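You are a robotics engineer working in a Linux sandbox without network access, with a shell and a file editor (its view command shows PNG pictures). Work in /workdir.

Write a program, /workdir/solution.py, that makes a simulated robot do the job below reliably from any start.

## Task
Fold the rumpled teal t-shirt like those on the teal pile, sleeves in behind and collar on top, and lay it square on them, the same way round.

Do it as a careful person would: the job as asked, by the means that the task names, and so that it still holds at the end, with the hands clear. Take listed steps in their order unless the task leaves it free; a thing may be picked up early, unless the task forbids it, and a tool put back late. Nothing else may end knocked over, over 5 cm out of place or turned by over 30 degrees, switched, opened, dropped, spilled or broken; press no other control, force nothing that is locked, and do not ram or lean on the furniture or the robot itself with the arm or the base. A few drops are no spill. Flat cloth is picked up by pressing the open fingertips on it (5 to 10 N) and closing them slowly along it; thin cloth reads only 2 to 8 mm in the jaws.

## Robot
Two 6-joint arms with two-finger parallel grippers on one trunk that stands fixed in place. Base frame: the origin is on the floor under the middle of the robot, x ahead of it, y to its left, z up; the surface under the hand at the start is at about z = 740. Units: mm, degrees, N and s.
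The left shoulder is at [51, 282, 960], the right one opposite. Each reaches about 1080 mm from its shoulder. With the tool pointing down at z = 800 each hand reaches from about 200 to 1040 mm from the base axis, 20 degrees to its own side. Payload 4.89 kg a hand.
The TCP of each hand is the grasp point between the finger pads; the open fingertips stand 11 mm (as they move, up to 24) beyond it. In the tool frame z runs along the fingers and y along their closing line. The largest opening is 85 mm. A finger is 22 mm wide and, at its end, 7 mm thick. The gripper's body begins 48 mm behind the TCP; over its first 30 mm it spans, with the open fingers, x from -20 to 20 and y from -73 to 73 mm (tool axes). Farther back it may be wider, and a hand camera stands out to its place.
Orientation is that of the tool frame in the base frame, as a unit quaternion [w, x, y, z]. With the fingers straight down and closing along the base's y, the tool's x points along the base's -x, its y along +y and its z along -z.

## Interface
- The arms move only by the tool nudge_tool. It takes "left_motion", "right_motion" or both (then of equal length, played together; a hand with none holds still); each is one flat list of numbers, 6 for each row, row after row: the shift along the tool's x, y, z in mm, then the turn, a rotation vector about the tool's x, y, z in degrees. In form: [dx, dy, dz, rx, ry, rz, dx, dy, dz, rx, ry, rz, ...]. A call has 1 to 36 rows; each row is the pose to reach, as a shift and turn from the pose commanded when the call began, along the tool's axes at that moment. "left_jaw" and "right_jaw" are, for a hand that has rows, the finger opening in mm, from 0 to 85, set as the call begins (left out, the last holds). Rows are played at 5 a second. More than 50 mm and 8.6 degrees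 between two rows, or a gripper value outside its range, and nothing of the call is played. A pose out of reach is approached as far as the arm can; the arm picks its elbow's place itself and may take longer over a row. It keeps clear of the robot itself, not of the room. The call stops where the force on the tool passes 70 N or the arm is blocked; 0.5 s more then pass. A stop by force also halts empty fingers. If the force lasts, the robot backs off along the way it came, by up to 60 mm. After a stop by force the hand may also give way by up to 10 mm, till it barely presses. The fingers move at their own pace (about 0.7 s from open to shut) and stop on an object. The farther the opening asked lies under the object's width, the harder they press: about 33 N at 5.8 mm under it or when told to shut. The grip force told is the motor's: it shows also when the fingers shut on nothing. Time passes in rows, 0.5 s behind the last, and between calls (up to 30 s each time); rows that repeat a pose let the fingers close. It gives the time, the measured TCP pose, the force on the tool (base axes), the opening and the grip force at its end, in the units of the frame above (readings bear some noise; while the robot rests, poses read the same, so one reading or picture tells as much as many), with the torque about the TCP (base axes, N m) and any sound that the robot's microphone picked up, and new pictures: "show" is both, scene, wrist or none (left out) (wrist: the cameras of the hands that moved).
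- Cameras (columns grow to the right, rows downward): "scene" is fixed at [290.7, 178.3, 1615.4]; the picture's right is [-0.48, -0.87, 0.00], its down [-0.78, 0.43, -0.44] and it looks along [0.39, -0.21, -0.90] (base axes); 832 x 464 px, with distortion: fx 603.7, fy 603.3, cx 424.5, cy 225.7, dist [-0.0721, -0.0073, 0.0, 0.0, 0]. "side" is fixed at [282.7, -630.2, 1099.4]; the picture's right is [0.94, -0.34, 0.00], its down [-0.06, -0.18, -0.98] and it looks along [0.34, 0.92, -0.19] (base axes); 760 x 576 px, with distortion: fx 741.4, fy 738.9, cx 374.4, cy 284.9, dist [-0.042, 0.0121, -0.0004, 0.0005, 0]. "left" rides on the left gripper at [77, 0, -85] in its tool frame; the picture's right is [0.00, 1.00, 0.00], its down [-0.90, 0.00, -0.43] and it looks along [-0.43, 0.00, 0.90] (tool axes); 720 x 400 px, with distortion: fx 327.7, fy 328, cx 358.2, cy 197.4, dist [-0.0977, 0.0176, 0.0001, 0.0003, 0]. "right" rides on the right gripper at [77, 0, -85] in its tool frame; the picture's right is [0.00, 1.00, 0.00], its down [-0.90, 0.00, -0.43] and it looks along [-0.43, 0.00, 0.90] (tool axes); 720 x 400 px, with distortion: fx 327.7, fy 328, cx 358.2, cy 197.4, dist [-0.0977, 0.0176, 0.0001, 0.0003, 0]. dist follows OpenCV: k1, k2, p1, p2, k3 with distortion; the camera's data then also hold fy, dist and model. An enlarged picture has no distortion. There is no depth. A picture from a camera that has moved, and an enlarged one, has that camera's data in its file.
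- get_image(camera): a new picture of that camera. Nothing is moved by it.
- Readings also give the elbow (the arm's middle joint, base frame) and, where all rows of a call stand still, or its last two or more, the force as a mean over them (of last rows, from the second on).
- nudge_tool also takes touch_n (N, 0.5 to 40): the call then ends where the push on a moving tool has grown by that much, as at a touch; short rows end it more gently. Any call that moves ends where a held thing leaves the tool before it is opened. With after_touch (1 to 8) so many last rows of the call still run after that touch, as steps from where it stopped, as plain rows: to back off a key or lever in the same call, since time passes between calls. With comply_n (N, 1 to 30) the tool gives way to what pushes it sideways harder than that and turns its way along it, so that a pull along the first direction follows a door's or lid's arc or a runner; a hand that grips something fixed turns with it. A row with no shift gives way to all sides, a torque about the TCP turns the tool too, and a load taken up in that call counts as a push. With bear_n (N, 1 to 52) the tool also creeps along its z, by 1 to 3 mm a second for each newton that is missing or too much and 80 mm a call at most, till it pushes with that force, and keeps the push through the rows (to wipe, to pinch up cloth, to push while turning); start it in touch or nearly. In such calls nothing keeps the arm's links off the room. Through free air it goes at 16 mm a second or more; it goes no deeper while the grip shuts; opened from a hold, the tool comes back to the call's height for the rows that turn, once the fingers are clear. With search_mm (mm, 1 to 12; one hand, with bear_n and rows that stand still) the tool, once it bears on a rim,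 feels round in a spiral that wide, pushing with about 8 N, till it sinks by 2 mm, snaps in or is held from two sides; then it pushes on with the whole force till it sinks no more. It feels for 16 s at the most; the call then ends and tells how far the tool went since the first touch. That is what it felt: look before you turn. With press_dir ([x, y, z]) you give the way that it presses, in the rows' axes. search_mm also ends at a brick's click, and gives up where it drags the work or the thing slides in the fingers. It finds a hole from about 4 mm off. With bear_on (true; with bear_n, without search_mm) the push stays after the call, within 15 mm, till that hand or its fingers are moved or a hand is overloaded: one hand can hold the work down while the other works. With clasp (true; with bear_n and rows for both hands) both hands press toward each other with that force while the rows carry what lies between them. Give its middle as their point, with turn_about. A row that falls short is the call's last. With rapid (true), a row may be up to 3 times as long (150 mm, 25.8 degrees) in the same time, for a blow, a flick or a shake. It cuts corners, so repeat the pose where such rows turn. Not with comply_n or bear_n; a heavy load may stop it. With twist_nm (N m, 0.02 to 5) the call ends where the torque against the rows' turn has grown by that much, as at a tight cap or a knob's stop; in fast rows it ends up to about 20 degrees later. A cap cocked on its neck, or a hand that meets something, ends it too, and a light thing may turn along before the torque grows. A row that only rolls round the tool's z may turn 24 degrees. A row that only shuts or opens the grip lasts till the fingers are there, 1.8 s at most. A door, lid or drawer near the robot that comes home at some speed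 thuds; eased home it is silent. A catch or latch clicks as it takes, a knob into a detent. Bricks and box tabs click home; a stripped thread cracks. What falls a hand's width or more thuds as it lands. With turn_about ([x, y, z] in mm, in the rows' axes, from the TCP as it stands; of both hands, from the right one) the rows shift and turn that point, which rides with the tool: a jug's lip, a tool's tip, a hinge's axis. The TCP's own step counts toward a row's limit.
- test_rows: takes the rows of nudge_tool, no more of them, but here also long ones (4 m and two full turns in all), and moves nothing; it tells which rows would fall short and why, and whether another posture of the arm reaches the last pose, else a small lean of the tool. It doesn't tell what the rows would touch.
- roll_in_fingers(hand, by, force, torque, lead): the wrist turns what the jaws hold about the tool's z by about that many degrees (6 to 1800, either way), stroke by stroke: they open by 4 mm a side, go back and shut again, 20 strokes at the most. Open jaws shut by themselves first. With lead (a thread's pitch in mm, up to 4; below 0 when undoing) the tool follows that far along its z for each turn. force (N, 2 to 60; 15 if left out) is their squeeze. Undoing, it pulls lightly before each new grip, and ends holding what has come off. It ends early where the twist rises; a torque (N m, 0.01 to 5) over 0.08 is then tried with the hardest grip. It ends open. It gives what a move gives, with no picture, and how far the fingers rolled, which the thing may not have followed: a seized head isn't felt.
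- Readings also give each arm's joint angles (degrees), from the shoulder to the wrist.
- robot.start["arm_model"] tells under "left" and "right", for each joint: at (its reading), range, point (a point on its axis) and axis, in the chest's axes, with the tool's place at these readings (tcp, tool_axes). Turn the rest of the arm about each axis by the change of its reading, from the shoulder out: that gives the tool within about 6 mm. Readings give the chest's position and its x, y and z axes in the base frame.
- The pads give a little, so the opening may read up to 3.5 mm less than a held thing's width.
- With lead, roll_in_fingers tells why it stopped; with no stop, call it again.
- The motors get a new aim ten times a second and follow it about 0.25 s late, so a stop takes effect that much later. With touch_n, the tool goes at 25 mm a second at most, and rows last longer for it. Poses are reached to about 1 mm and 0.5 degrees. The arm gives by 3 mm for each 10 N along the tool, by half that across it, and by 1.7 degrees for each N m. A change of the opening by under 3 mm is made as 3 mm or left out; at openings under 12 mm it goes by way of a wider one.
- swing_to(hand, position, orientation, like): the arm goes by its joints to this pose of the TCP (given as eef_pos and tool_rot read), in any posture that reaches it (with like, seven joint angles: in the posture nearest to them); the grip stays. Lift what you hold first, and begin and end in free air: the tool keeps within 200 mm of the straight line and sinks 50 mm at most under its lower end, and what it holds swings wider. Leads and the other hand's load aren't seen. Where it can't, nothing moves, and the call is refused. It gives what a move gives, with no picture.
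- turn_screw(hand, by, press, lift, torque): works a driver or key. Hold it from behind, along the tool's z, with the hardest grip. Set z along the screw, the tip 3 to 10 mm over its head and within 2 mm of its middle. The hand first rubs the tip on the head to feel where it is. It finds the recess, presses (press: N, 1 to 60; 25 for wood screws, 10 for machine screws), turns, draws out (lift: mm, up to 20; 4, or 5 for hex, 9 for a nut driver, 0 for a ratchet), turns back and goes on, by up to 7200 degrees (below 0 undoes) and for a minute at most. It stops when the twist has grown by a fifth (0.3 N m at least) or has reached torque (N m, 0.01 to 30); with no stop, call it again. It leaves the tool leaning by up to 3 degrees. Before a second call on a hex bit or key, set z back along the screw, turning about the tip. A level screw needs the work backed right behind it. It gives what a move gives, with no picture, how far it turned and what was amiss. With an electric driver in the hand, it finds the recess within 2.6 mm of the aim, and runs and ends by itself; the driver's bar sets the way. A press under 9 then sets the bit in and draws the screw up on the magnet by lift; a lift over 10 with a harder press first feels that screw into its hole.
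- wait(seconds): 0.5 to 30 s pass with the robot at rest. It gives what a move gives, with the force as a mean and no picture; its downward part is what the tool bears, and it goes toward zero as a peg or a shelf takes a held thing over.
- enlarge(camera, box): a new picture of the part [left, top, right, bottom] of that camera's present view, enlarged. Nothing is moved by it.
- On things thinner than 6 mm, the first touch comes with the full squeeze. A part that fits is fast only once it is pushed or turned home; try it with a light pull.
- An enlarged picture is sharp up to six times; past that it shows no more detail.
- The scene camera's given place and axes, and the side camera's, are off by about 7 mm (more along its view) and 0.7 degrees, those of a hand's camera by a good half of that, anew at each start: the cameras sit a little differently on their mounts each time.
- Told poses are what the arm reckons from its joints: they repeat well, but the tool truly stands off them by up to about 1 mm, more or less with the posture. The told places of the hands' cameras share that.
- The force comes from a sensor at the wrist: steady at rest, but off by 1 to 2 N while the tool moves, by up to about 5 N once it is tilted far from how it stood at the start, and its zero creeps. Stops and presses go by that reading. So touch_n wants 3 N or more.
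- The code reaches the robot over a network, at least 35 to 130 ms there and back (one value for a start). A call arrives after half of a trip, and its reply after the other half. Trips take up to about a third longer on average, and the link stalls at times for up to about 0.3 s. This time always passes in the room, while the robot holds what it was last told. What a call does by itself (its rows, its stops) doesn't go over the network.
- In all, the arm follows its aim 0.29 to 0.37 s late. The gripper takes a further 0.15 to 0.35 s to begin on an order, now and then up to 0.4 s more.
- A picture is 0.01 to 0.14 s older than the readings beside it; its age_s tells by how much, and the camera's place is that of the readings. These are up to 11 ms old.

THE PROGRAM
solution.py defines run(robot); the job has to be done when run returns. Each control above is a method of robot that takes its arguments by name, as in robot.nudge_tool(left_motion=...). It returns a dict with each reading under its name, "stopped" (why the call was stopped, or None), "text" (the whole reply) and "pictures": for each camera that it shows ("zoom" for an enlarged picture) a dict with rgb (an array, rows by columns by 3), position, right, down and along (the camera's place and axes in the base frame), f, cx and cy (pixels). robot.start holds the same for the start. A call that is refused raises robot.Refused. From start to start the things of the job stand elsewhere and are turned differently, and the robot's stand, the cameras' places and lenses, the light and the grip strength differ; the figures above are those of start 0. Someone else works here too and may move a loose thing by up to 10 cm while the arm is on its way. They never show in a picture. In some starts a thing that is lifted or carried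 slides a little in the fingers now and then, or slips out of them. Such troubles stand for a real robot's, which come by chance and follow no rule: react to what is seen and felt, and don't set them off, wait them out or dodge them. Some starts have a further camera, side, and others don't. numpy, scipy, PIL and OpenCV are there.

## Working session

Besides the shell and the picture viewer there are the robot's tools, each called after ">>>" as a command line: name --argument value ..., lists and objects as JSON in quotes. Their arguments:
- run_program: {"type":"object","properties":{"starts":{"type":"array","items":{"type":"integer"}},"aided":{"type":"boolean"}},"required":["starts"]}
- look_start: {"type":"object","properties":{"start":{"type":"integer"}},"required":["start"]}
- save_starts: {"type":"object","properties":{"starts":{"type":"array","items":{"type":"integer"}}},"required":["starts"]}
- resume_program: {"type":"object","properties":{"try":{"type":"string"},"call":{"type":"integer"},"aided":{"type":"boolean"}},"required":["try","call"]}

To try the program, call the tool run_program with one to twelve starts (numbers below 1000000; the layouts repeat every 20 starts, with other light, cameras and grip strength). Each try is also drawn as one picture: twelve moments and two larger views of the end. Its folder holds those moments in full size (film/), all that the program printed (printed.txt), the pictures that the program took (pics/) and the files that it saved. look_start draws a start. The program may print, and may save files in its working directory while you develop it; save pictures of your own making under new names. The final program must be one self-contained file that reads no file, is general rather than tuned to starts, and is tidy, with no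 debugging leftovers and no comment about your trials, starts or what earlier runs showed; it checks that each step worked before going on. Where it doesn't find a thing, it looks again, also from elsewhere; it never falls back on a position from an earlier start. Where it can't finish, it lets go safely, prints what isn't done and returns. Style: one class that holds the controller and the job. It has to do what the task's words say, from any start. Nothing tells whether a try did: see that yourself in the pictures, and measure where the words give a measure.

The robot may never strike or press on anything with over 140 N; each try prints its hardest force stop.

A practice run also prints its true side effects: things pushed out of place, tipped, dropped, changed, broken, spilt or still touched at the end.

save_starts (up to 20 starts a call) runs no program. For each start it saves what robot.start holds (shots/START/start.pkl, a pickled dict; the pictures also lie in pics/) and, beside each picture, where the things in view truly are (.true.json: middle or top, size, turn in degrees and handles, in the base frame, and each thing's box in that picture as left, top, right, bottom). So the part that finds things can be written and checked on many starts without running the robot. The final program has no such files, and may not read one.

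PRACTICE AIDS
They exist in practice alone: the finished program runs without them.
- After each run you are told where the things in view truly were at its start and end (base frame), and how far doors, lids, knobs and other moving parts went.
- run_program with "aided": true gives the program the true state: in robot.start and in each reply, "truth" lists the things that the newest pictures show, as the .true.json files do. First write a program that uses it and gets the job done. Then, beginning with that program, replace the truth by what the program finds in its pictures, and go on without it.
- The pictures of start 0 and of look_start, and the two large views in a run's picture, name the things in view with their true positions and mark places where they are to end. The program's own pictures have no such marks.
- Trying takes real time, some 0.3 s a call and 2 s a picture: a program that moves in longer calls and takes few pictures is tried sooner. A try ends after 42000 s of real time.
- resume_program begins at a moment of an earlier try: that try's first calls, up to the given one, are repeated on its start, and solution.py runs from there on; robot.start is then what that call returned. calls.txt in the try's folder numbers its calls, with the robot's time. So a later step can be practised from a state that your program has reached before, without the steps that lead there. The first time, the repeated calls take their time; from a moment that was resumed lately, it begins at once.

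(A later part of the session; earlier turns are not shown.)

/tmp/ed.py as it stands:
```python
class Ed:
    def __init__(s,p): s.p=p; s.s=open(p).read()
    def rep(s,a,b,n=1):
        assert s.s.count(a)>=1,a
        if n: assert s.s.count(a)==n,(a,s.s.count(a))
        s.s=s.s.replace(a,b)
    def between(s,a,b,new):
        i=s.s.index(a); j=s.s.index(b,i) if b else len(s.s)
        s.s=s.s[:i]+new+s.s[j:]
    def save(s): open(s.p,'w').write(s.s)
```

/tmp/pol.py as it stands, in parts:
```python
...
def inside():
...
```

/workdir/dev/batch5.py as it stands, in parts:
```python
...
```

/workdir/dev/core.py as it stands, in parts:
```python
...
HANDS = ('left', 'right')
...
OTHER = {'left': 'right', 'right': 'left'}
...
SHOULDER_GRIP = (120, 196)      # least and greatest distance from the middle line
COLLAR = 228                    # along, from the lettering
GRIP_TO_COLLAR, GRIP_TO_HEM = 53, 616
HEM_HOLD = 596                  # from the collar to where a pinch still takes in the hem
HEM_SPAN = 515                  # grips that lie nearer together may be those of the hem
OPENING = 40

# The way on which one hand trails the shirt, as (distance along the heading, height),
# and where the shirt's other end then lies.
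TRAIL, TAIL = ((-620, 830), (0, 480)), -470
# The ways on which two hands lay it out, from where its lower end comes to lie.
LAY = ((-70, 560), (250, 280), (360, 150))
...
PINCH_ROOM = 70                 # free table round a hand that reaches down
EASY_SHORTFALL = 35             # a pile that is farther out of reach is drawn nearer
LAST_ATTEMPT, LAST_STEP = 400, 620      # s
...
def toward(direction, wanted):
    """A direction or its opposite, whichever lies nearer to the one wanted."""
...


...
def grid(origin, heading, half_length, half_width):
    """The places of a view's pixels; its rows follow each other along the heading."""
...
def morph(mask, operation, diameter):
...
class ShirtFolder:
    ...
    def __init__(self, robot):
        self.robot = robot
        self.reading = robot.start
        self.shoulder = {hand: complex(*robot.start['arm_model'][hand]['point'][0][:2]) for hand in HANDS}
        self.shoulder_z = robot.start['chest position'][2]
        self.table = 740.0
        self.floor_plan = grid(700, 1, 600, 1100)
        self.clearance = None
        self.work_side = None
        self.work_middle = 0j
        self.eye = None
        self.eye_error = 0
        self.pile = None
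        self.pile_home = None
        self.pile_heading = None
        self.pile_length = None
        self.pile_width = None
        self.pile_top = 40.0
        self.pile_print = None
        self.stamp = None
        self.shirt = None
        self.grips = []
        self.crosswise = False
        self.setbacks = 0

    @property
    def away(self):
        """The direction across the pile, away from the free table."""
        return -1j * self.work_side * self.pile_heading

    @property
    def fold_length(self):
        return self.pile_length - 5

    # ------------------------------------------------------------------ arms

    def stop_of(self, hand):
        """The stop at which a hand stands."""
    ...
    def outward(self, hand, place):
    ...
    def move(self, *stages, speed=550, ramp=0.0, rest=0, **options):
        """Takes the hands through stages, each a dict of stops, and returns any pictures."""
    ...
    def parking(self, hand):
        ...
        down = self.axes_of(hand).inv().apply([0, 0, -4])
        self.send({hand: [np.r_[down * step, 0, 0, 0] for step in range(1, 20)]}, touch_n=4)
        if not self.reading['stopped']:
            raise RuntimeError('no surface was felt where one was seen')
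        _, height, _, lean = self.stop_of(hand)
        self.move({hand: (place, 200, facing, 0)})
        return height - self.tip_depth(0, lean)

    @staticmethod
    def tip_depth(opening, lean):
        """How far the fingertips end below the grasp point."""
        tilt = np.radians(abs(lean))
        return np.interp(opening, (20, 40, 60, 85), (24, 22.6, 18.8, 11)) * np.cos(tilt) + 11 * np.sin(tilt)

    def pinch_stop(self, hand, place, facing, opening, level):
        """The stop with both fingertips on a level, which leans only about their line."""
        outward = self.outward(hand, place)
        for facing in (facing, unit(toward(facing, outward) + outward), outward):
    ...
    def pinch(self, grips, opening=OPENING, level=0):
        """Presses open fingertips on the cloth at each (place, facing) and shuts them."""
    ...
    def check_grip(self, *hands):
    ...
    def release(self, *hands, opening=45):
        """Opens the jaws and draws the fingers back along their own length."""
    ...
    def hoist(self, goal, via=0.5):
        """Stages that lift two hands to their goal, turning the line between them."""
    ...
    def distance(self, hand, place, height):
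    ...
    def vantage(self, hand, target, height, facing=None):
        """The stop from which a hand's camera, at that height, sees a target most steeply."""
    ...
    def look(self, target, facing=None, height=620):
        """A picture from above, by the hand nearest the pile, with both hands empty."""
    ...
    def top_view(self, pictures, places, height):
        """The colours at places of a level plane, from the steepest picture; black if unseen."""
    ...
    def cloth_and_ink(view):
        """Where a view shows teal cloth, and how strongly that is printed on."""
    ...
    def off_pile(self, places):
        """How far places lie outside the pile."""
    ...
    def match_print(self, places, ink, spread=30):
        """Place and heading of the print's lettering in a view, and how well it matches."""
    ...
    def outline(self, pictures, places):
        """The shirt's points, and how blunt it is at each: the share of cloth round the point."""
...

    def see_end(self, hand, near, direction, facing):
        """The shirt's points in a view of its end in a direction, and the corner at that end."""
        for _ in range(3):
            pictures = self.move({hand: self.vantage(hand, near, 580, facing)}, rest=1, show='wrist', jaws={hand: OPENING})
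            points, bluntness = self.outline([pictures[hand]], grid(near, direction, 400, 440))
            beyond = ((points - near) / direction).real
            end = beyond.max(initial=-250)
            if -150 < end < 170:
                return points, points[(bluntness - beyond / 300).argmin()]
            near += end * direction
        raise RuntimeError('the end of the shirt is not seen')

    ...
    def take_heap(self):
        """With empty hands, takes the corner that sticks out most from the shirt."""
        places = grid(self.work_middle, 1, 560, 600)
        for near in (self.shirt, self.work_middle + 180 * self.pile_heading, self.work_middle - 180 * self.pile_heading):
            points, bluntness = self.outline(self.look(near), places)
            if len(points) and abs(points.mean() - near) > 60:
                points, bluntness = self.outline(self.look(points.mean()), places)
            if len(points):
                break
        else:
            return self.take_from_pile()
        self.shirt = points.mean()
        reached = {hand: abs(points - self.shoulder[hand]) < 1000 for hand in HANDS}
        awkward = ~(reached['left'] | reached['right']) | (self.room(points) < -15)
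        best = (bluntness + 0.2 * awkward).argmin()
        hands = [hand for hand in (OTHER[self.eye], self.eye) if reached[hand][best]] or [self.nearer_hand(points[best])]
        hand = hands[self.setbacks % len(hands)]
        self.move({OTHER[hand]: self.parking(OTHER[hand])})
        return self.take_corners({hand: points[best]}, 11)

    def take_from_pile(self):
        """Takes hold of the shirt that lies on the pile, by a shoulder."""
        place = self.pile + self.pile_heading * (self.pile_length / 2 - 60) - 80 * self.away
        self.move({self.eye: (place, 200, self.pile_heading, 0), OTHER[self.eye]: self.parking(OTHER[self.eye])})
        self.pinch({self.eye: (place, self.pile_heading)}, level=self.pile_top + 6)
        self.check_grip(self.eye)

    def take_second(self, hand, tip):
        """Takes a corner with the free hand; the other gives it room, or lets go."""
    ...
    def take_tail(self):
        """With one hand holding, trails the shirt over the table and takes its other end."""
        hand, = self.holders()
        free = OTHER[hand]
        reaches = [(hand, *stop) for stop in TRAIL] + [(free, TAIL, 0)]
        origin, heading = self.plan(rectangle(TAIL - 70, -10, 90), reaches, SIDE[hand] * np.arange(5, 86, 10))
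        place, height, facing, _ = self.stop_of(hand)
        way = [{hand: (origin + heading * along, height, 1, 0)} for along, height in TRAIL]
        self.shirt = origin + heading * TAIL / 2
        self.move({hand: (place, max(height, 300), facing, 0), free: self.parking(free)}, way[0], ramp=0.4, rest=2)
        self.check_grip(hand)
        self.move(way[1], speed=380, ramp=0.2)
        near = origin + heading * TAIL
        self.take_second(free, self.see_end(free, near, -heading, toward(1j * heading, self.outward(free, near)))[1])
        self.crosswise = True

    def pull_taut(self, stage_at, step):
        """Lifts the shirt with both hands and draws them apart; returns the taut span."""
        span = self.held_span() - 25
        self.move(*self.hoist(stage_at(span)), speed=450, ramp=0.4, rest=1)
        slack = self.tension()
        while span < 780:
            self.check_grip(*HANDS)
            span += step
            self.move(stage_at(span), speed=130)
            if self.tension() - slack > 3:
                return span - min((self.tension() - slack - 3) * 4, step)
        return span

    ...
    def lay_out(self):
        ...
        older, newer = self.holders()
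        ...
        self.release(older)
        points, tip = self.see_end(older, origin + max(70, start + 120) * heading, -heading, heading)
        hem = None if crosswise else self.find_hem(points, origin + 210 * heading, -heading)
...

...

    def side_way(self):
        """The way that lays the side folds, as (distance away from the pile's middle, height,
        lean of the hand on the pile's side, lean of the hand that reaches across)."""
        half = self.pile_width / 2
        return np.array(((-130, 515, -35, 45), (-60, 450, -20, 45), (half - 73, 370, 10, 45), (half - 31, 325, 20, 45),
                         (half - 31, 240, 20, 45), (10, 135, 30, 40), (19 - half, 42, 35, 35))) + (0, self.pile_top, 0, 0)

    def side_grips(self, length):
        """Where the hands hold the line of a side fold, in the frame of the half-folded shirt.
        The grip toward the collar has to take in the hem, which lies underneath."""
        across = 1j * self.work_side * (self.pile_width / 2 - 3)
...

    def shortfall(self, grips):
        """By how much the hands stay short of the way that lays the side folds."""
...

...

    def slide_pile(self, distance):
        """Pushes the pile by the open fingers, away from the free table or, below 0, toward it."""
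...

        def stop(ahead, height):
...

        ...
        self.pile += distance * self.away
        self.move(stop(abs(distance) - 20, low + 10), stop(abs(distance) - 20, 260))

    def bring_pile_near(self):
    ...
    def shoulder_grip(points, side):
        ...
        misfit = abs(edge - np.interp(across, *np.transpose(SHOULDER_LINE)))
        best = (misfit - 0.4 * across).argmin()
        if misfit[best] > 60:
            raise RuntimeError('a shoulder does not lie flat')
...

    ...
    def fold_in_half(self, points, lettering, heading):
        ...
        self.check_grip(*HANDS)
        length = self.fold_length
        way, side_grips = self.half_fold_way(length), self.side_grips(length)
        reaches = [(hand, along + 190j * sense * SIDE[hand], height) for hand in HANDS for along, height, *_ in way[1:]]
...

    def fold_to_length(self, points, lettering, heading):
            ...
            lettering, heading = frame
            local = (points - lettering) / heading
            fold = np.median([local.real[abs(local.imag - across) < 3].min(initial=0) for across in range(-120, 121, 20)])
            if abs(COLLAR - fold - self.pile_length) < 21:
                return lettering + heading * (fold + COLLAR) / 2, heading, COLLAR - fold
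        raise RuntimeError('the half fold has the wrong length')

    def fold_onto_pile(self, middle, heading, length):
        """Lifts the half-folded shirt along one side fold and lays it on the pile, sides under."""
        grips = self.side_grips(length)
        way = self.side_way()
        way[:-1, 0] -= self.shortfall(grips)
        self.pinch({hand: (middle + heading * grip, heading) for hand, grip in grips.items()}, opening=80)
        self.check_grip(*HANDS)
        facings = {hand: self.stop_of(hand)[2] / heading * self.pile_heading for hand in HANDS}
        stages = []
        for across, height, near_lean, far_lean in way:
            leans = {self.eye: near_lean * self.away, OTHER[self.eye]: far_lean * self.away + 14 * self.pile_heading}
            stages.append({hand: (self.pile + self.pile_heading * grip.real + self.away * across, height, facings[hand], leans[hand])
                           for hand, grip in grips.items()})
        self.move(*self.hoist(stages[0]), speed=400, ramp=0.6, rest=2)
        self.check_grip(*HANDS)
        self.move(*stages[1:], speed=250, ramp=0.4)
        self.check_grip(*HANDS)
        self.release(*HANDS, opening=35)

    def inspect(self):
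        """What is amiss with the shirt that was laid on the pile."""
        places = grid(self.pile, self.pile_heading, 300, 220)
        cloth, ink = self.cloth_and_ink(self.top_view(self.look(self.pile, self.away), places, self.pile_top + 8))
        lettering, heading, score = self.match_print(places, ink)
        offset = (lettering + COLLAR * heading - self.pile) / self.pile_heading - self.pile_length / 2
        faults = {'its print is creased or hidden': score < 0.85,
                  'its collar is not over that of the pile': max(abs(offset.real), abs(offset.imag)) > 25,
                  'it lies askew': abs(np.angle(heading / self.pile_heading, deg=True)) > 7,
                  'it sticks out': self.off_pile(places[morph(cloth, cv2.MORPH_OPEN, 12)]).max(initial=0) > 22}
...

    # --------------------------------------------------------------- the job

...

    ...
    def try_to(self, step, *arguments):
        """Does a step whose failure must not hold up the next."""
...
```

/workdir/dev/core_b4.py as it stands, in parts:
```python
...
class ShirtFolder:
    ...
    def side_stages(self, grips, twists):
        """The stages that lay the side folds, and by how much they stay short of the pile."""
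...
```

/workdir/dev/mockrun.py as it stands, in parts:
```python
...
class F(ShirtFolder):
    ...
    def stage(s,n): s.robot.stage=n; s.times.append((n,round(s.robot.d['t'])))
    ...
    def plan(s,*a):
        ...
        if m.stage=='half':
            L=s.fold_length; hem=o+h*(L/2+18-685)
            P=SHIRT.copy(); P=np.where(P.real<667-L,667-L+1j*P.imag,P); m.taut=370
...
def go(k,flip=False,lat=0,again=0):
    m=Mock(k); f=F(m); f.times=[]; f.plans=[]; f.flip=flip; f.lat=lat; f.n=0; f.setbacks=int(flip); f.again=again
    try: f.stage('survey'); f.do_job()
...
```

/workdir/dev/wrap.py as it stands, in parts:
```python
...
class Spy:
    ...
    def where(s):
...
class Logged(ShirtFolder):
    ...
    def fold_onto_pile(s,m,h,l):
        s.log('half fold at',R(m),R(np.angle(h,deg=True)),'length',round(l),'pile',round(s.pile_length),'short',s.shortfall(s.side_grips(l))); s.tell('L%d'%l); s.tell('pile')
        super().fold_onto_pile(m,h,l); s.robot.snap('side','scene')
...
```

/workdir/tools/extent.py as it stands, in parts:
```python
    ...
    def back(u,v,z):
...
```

View /workdir/view/a.png

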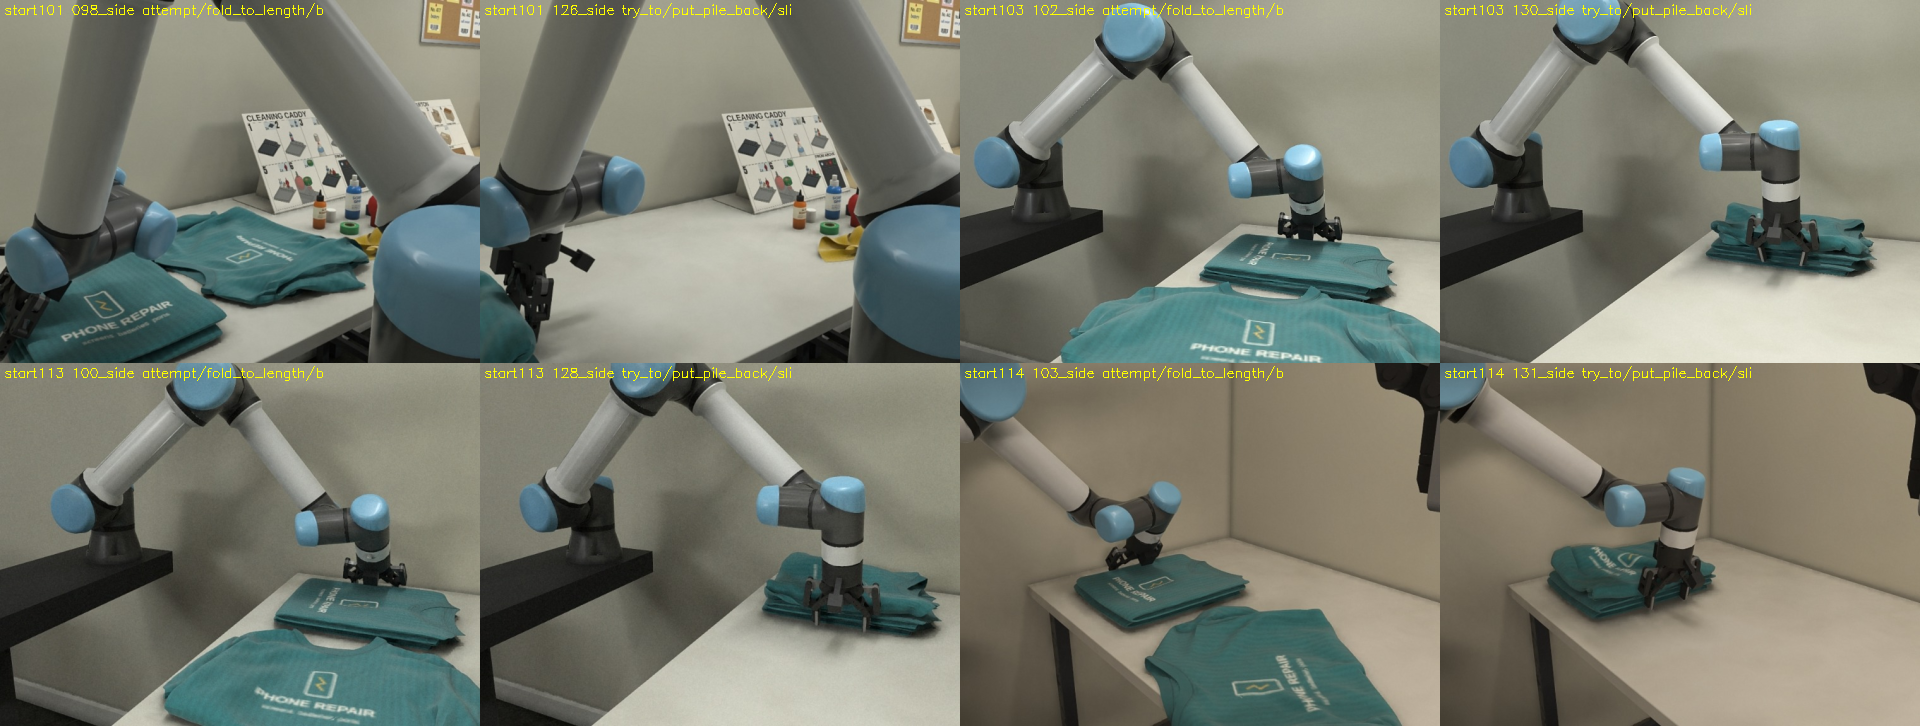

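```bash
cd /workdir; python3 - <<'EOF'
import sys; sys.path.insert(0,'/tmp')
from ed import Ed
e=Ed('dev/core.py')
e.rep("COLLAR = 228                    # along, from the lettering\n","COLLAR = (205, 262)             # least and greatest distance from the lettering\n")
e.rep("HEM_HOLD = 596 ","HEM_HOLD = 630 ")
e.rep("""# The way on which one hand trails the shirt, as (distance along the heading, height),
# and where the shirt's other end then lies.
TRAIL, TAIL = ((-620, 830), (0, 480)), -470
""","""# The ways on which one hand trails the shirt, as (distance along the heading, height),
# the second for a shirt that hangs short, and about where its other end then lies.
TRAIL, LOW_TRAIL, TAIL = ((-620, 830), (0, 480)), ((-560, 560), (0, 170)), -470
""")
e.rep("""    @property
    def fold_length(self):
        return self.pile_length - 5

""","")
e.rep("        self.shirt = None\n        self.grips","        self.shirt = None\n        self.collar = None\n        self.grips")
e.between("    def see_end(","    @staticmethod\n    def find_hem",'''    def view_end(self, hand, near, direction, facing):
        """The shirt's points in a view round a place, and its corner that lies farthest in a
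        direction; with no shirt in view, the view's opposite rim stands for that corner."""
        pictures = self.move({hand: self.vantage(hand, near, 580, facing)}, rest=1, show='wrist', jaws={hand: OPENING})
        points, bluntness = self.outline([pictures[hand]], grid(near, direction, 400, 440))
        cost = bluntness - ((points - near) / direction).real / 300
        return points, points[cost.argmin()] if len(points) else near - 250 * direction

    def see_end(self, hand, near, direction):
        """Like view_end, from views that follow the shirt's end till it lies well inside."""
        for _ in range(3):
            points, tip = self.view_end(hand, near, direction, -direction)
            beyond = ((tip - near) / direction).real
            if -150 < beyond < 160:
                return points, tip
            near += beyond * direction
        raise RuntimeError('the end of the shirt is not seen')

''')
e.rep("self.see_end(older, origin + max(70, start + 120) * heading, -heading, heading)","self.see_end(older, origin + max(70, start + 120) * heading, -heading)")
e.between("        place, height, facing, _ = self.stop_of(hand)\n        way = [{hand: (origin","    def pull_taut(",'''        self.shirt = origin + heading * TAIL / 2
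        near = origin + heading * TAIL
        for trail in (TRAIL, LOW_TRAIL):
            place, height, facing, _ = self.stop_of(hand)
            way = [{hand: (origin + heading * along, height, 1, 0)} for along, height in trail]
            self.move({hand: (place, max(height, 300), facing, 0), free: self.parking(free)}, way[0], ramp=0.4, rest=2)
            self.check_grip(hand)
            self.move(way[1], speed=380, ramp=0.2)
            tip = self.view_end(free, near, -heading, toward(1j * heading, self.outward(free, near)))[1]
            if abs(tip - origin) > 260:
                break
        self.take_second(free, tip)
        self.crosswise = True

''')
e.rep("for hand in (OTHER[self.eye], self.eye) if reached","for hand in (self.eye, OTHER[self.eye]) if reached")
e.rep('''        place = self.pile + self.pile_heading * (self.pile_length / 2 - 60) - 80 * self.away
''','''        place = self.pile + self.pile_heading * (self.pile_length / 2 - 45) - 85 * self.away
''')
e.between("    def side_way(","    def side_grips(",'''    def side_way(self):
        """The way that lays the side folds, as (distance away from the pile's middle, height,
        lean of the hand on the pile's side, lean and lag of the hand that reaches across).
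        That hand lags, since the cloth hangs out ahead of its leaning fingers."""
        half = self.pile_width / 2
        return np.array(((-120, 515, -35, 45, 50), (-45, 455, -20, 45, 55), (half - 68, 370, 10, 45, 60),
                         (half - 28, 325, 20, 45, 60), (half - 28, 240, 20, 45, 55), (10, 135, 30, 40, 28),
                         (19 - half, 42, 35, 35, 0))) + (0, self.pile_top, 0, 0, 0)

''')
e.between("    def shortfall(","    def slide_pile(",'''    def side_stages(self, grips, facings, short):
        """The stages of the side folds; all but the last stay short by some distance."""
        way = self.side_way()
        way[:-1, 0] -= short
        near, far = self.eye, OTHER[self.eye]
        span = abs(grips[near] - grips[far])
        stages = []
        for across, height, near_lean, far_lean, lag in way:
            place = self.pile + self.pile_heading * (grips[near].real + 4) + self.away * across
            behind = self.pile_heading * np.sqrt(span ** 2 - lag ** 2) + self.away * lag
            stages.append({near: (place, height, facings[near], near_lean * self.away),
                           far: (place - behind, height, facings[far], far_lean * self.away + 14 * self.pile_heading)})
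        return stages

    def shortfall(self, grips):
        """By how much the hands stay short of the way that lays the side folds."""
        for short in range(0, 400, 5):
            stages = self.side_stages(grips, dict.fromkeys(HANDS, 1), short)[:-1]
            if all(self.distance(hand, *stage[hand][:2]) < SIDE_REACH for stage in stages for hand in HANDS):
                return short
        raise RuntimeError('the pile is out of reach')

    def slide_needed(self):
        short = self.shortfall(self.side_grips(self.pile_length))
        return short if short > EASY_SHORTFALL else 0

''')
e.rep("EASY_SHORTFALL = 35 ","SIDE_REACH = 1070               # from a shoulder, for a hand that leans across the pile\nEASY_SHORTFALL = 20 ")
e.rep('''        self.move(stop(abs(distance) - 20, low + 10), stop(abs(distance) - 20, 260))
''','''        # Fingers that the pile has pried apart end the first move early, as they spring back.
        self.try_to(self.move, stop(abs(distance) - 25, low + 10), stop(abs(distance) - 25, 200))
        self.move(stop(abs(distance) - 25, 260))
''')
e.rep('''        best = (misfit - 0.4 * across).argmin()
''','''        best = np.where(misfit > 60, np.inf, misfit - 0.4 * across).argmin()
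''')
e.rep("        length = self.fold_length\n","        length = self.pile_length\n")
e.between("            local = (points - lettering) / heading\n            fold = np.median","    # --------------------------------------------------------------- the job",'''            local = (points - lettering) / heading
            fold = np.median([local.real[abs(local.imag - across) < 3].min(initial=0) for across in range(-120, 121, 20)])
            tips = [local.real[abs(local.imag - across) < 40].max(initial=0) for across in (-70, 70)]
            self.collar = np.clip(tips, *COLLAR).mean()
            if -17 < self.collar - fold - self.pile_length < 28:
                return lettering + heading * (fold + self.collar) / 2, heading, self.collar - fold
        raise RuntimeError('the half fold has the wrong length')

    def fold_onto_pile(self, middle, heading, length):
        """Lifts the half-folded shirt along one side fold and lays it on the pile, sides under."""
        grips = self.side_grips(length)
        self.pinch({hand: (middle + heading * grip, heading) for hand, grip in grips.items()}, opening=80)
        self.check_grip(*HANDS)
        facings = {hand: self.stop_of(hand)[2] / heading * self.pile_heading for hand in HANDS}
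        stages = self.side_stages(grips, facings, self.shortfall(grips))
        self.move(*self.hoist(stages[0]), speed=400, ramp=0.6, rest=2)
        self.check_grip(*HANDS)
        self.move(*stages[1:], speed=250, ramp=0.4)
        self.check_grip(*HANDS)
        self.release(*HANDS, opening=35)

    def inspect(self):
        """What is amiss with the shirt that was laid on the pile."""
        places = grid(self.pile, self.pile_heading, 300, 220)
        cloth, ink = self.cloth_and_ink(self.top_view(self.look(self.pile, -self.away), places, self.pile_top + 22))
        lettering, heading, score = self.match_print(places, ink)
        offset = (lettering - self.pile) / self.pile_heading + self.collar - self.pile_length / 2
        faults = {'its print is creased or hidden': score < 0.8,
                  'it lies off the middle': max(abs(offset.real), abs(offset.imag)) > 25,
                  'it lies askew': abs(np.angle(heading / self.pile_heading, deg=True)) > 9,
                  'it sticks out': self.off_pile(places[morph(cloth, cv2.MORPH_OPEN, 12)]).max(initial=0) > 25}
        return [fault for fault, found in faults.items() if found]

''')
e.save()
e=Ed('dev/mockrun.py'); e.rep("s.fold_length","s.pile_length"); e.rep("f.setbacks=int(flip)","f.setbacks=1-int(flip)"); e.save()
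EOF
python3 dev/mockrun.py 0 2 4 10 17 14 13 6 3 1 2>&1 | grep -v "lies folded" | cut -c1-420
```

```text
0 (650+386j) 147 0 tail (282-670j) -45 lay1 (-118-446j) 0 half (10-462j) 145 room -10 2
   warn
0 (650+386j) 154 0 tail (234-238j) 45 lay1 (-118-446j) 0 half (58-398j) 75 room -16 42
   warn
2 (450+386j) 144 0 tail (242-718j) -55 lay1 (-110-446j) 0 half (82-430j) 95 room -20 81
   warn
2 (450+386j) 153 0 tail (322-270j) 45 lay1 (-110-446j) 0 half (130-382j) 75 room -68 26
   warn
4 (550+386j) 145 0 tail (270-670j) -45 lay1 (-114-446j) 0 half (62-414j) 115 room -32 44
   warn
4 (550+386j) 154 0 tail (238-254j) 45 lay1 (-114-446j) 0 half (94-430j) 55 room 2 37
   warn
10 (800+386j) 148 0 tail (228-686j) -45 lay1 (-156-446j) 0 half (-108-446j) 145 room -116 -13
   warn
10 (800+386j) 153 0 tail (228-238j) 35 lay1 (-156-446j) 0 half (-76-398j) 75 room -152 42
   warn
17 (750+436j) 146 0 tail (262-688j) -45 lay1 (-106-448j) 0 half (-26-352j) 95 room -132 2
   warn
17 (750+436j) 152 0 tail (230-224j) 45 lay1 (-106-448j) 0 half (-26-448j) 75 room -102 91
   warn
14 (800+436j) 167 -2 tail (228-736j) -45 lay1 (-156-448j) 0 half (-76-384j) 95 room -170 -3 slide -40  slide 38 
   warn
14 (800+436j) 172 -2 tail (212-224j) 45 lay1 (-156-448j) 0 half (-76-448j) 75 room -148 52 slide -40  slide 38 
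   warn
13 (750+486j) 167 -2 tail (262-722j) -45 lay1 (-122-450j) 0 half (-26-402j) 95 room -120 0 slide -55  slide 53 
   warn
13 (750+486j) 173 -2 tail (246-242j) 45 lay1 (-122-450j) 0 half (-26-498j) 75 room -88 87 slide -55  slide 53 
   warn
6 (700+536j) 167 -1 tail (248-724j) -45 lay1 (-72-452j) 0 half (8-452j) 95 room -84 25 slide -80  slide 77 
   warn
6 (700+536j) 174 -1 tail (248-244j) 45 lay1 (-72-452j) 0 half (8-548j) 75 room -49 113 slide -80  slide 77 
   warn
3 (750+586j) 169 -3 tail (230-790j) -45 lay1 (-138-438j) 0 half (-26-502j) 95 room -132 -6 slide -160  slide 157 
   warn
3 (750+586j) 175 -3 tail (246-246j) 45 lay1 (-138-438j) 0 half (-26-582j) 75 room -102 66 slide -160  slide 157 
   warn pile right orange (21,129,-542,14,72,-763,12)
1 (600+736j) 171 -2 tail (316-700j) -25 lay1 (-116-444j) 0 half (76-572j) 95 room -36 -5 slide -230  slide 228 
   warn pile right stand (17,208,-478,30,228,-711,30)
1 (600+736j) 179 -2 tail (236-252j) 45 lay1 (-116-444j) 0 half (12-588j) 75 room -62 2 slide -230  slide 228 
   warn pile right orange (37,168,-545,12,108,-769,12)
[('survey', 0), ('heap', 27), ('tail', 37), ('lay1', 52), ('lay2', 71), ('lay3', 94), ('half', 106), ('slide', 126), ('after', 136), ('pile', 140), ('end', 155), ('slide', 157), ('after', 168)]
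```

```bash
cd /workdir; ls; ls dev tools; wc -l dev/core.py dev/wrap.py dev/batch5.py; cat solution.py; nproc
```

```text
dev
pics
runs
shots
solution.py
start0
tools
view
dev:
__pycache__
batch1.py
batch2.py
batch3.py
batch4.py
batch5.py
core.py
core_b2.py
core_b3.py
core_b4.py
core_b5.py
lib0.py
mock.py
mock0.py
mockrun.py
replay.py
wrap.py
wrap_b4.py

tools:
boxes.py
ends.py
extent.py
folds.py
geo.py
halves.py
hang.py
hangs.py
hem.py
lg.py
maps.py
off.py
regrips.py
sheet.py
tails.py
taut.py
top.py
vs.py
 1060 dev/core.py
   99 dev/wrap.py
   22 dev/batch5.py
 1181 total
import sys
sys.path.insert(0,'/workdir/dev')
from batch5 import run
2
```

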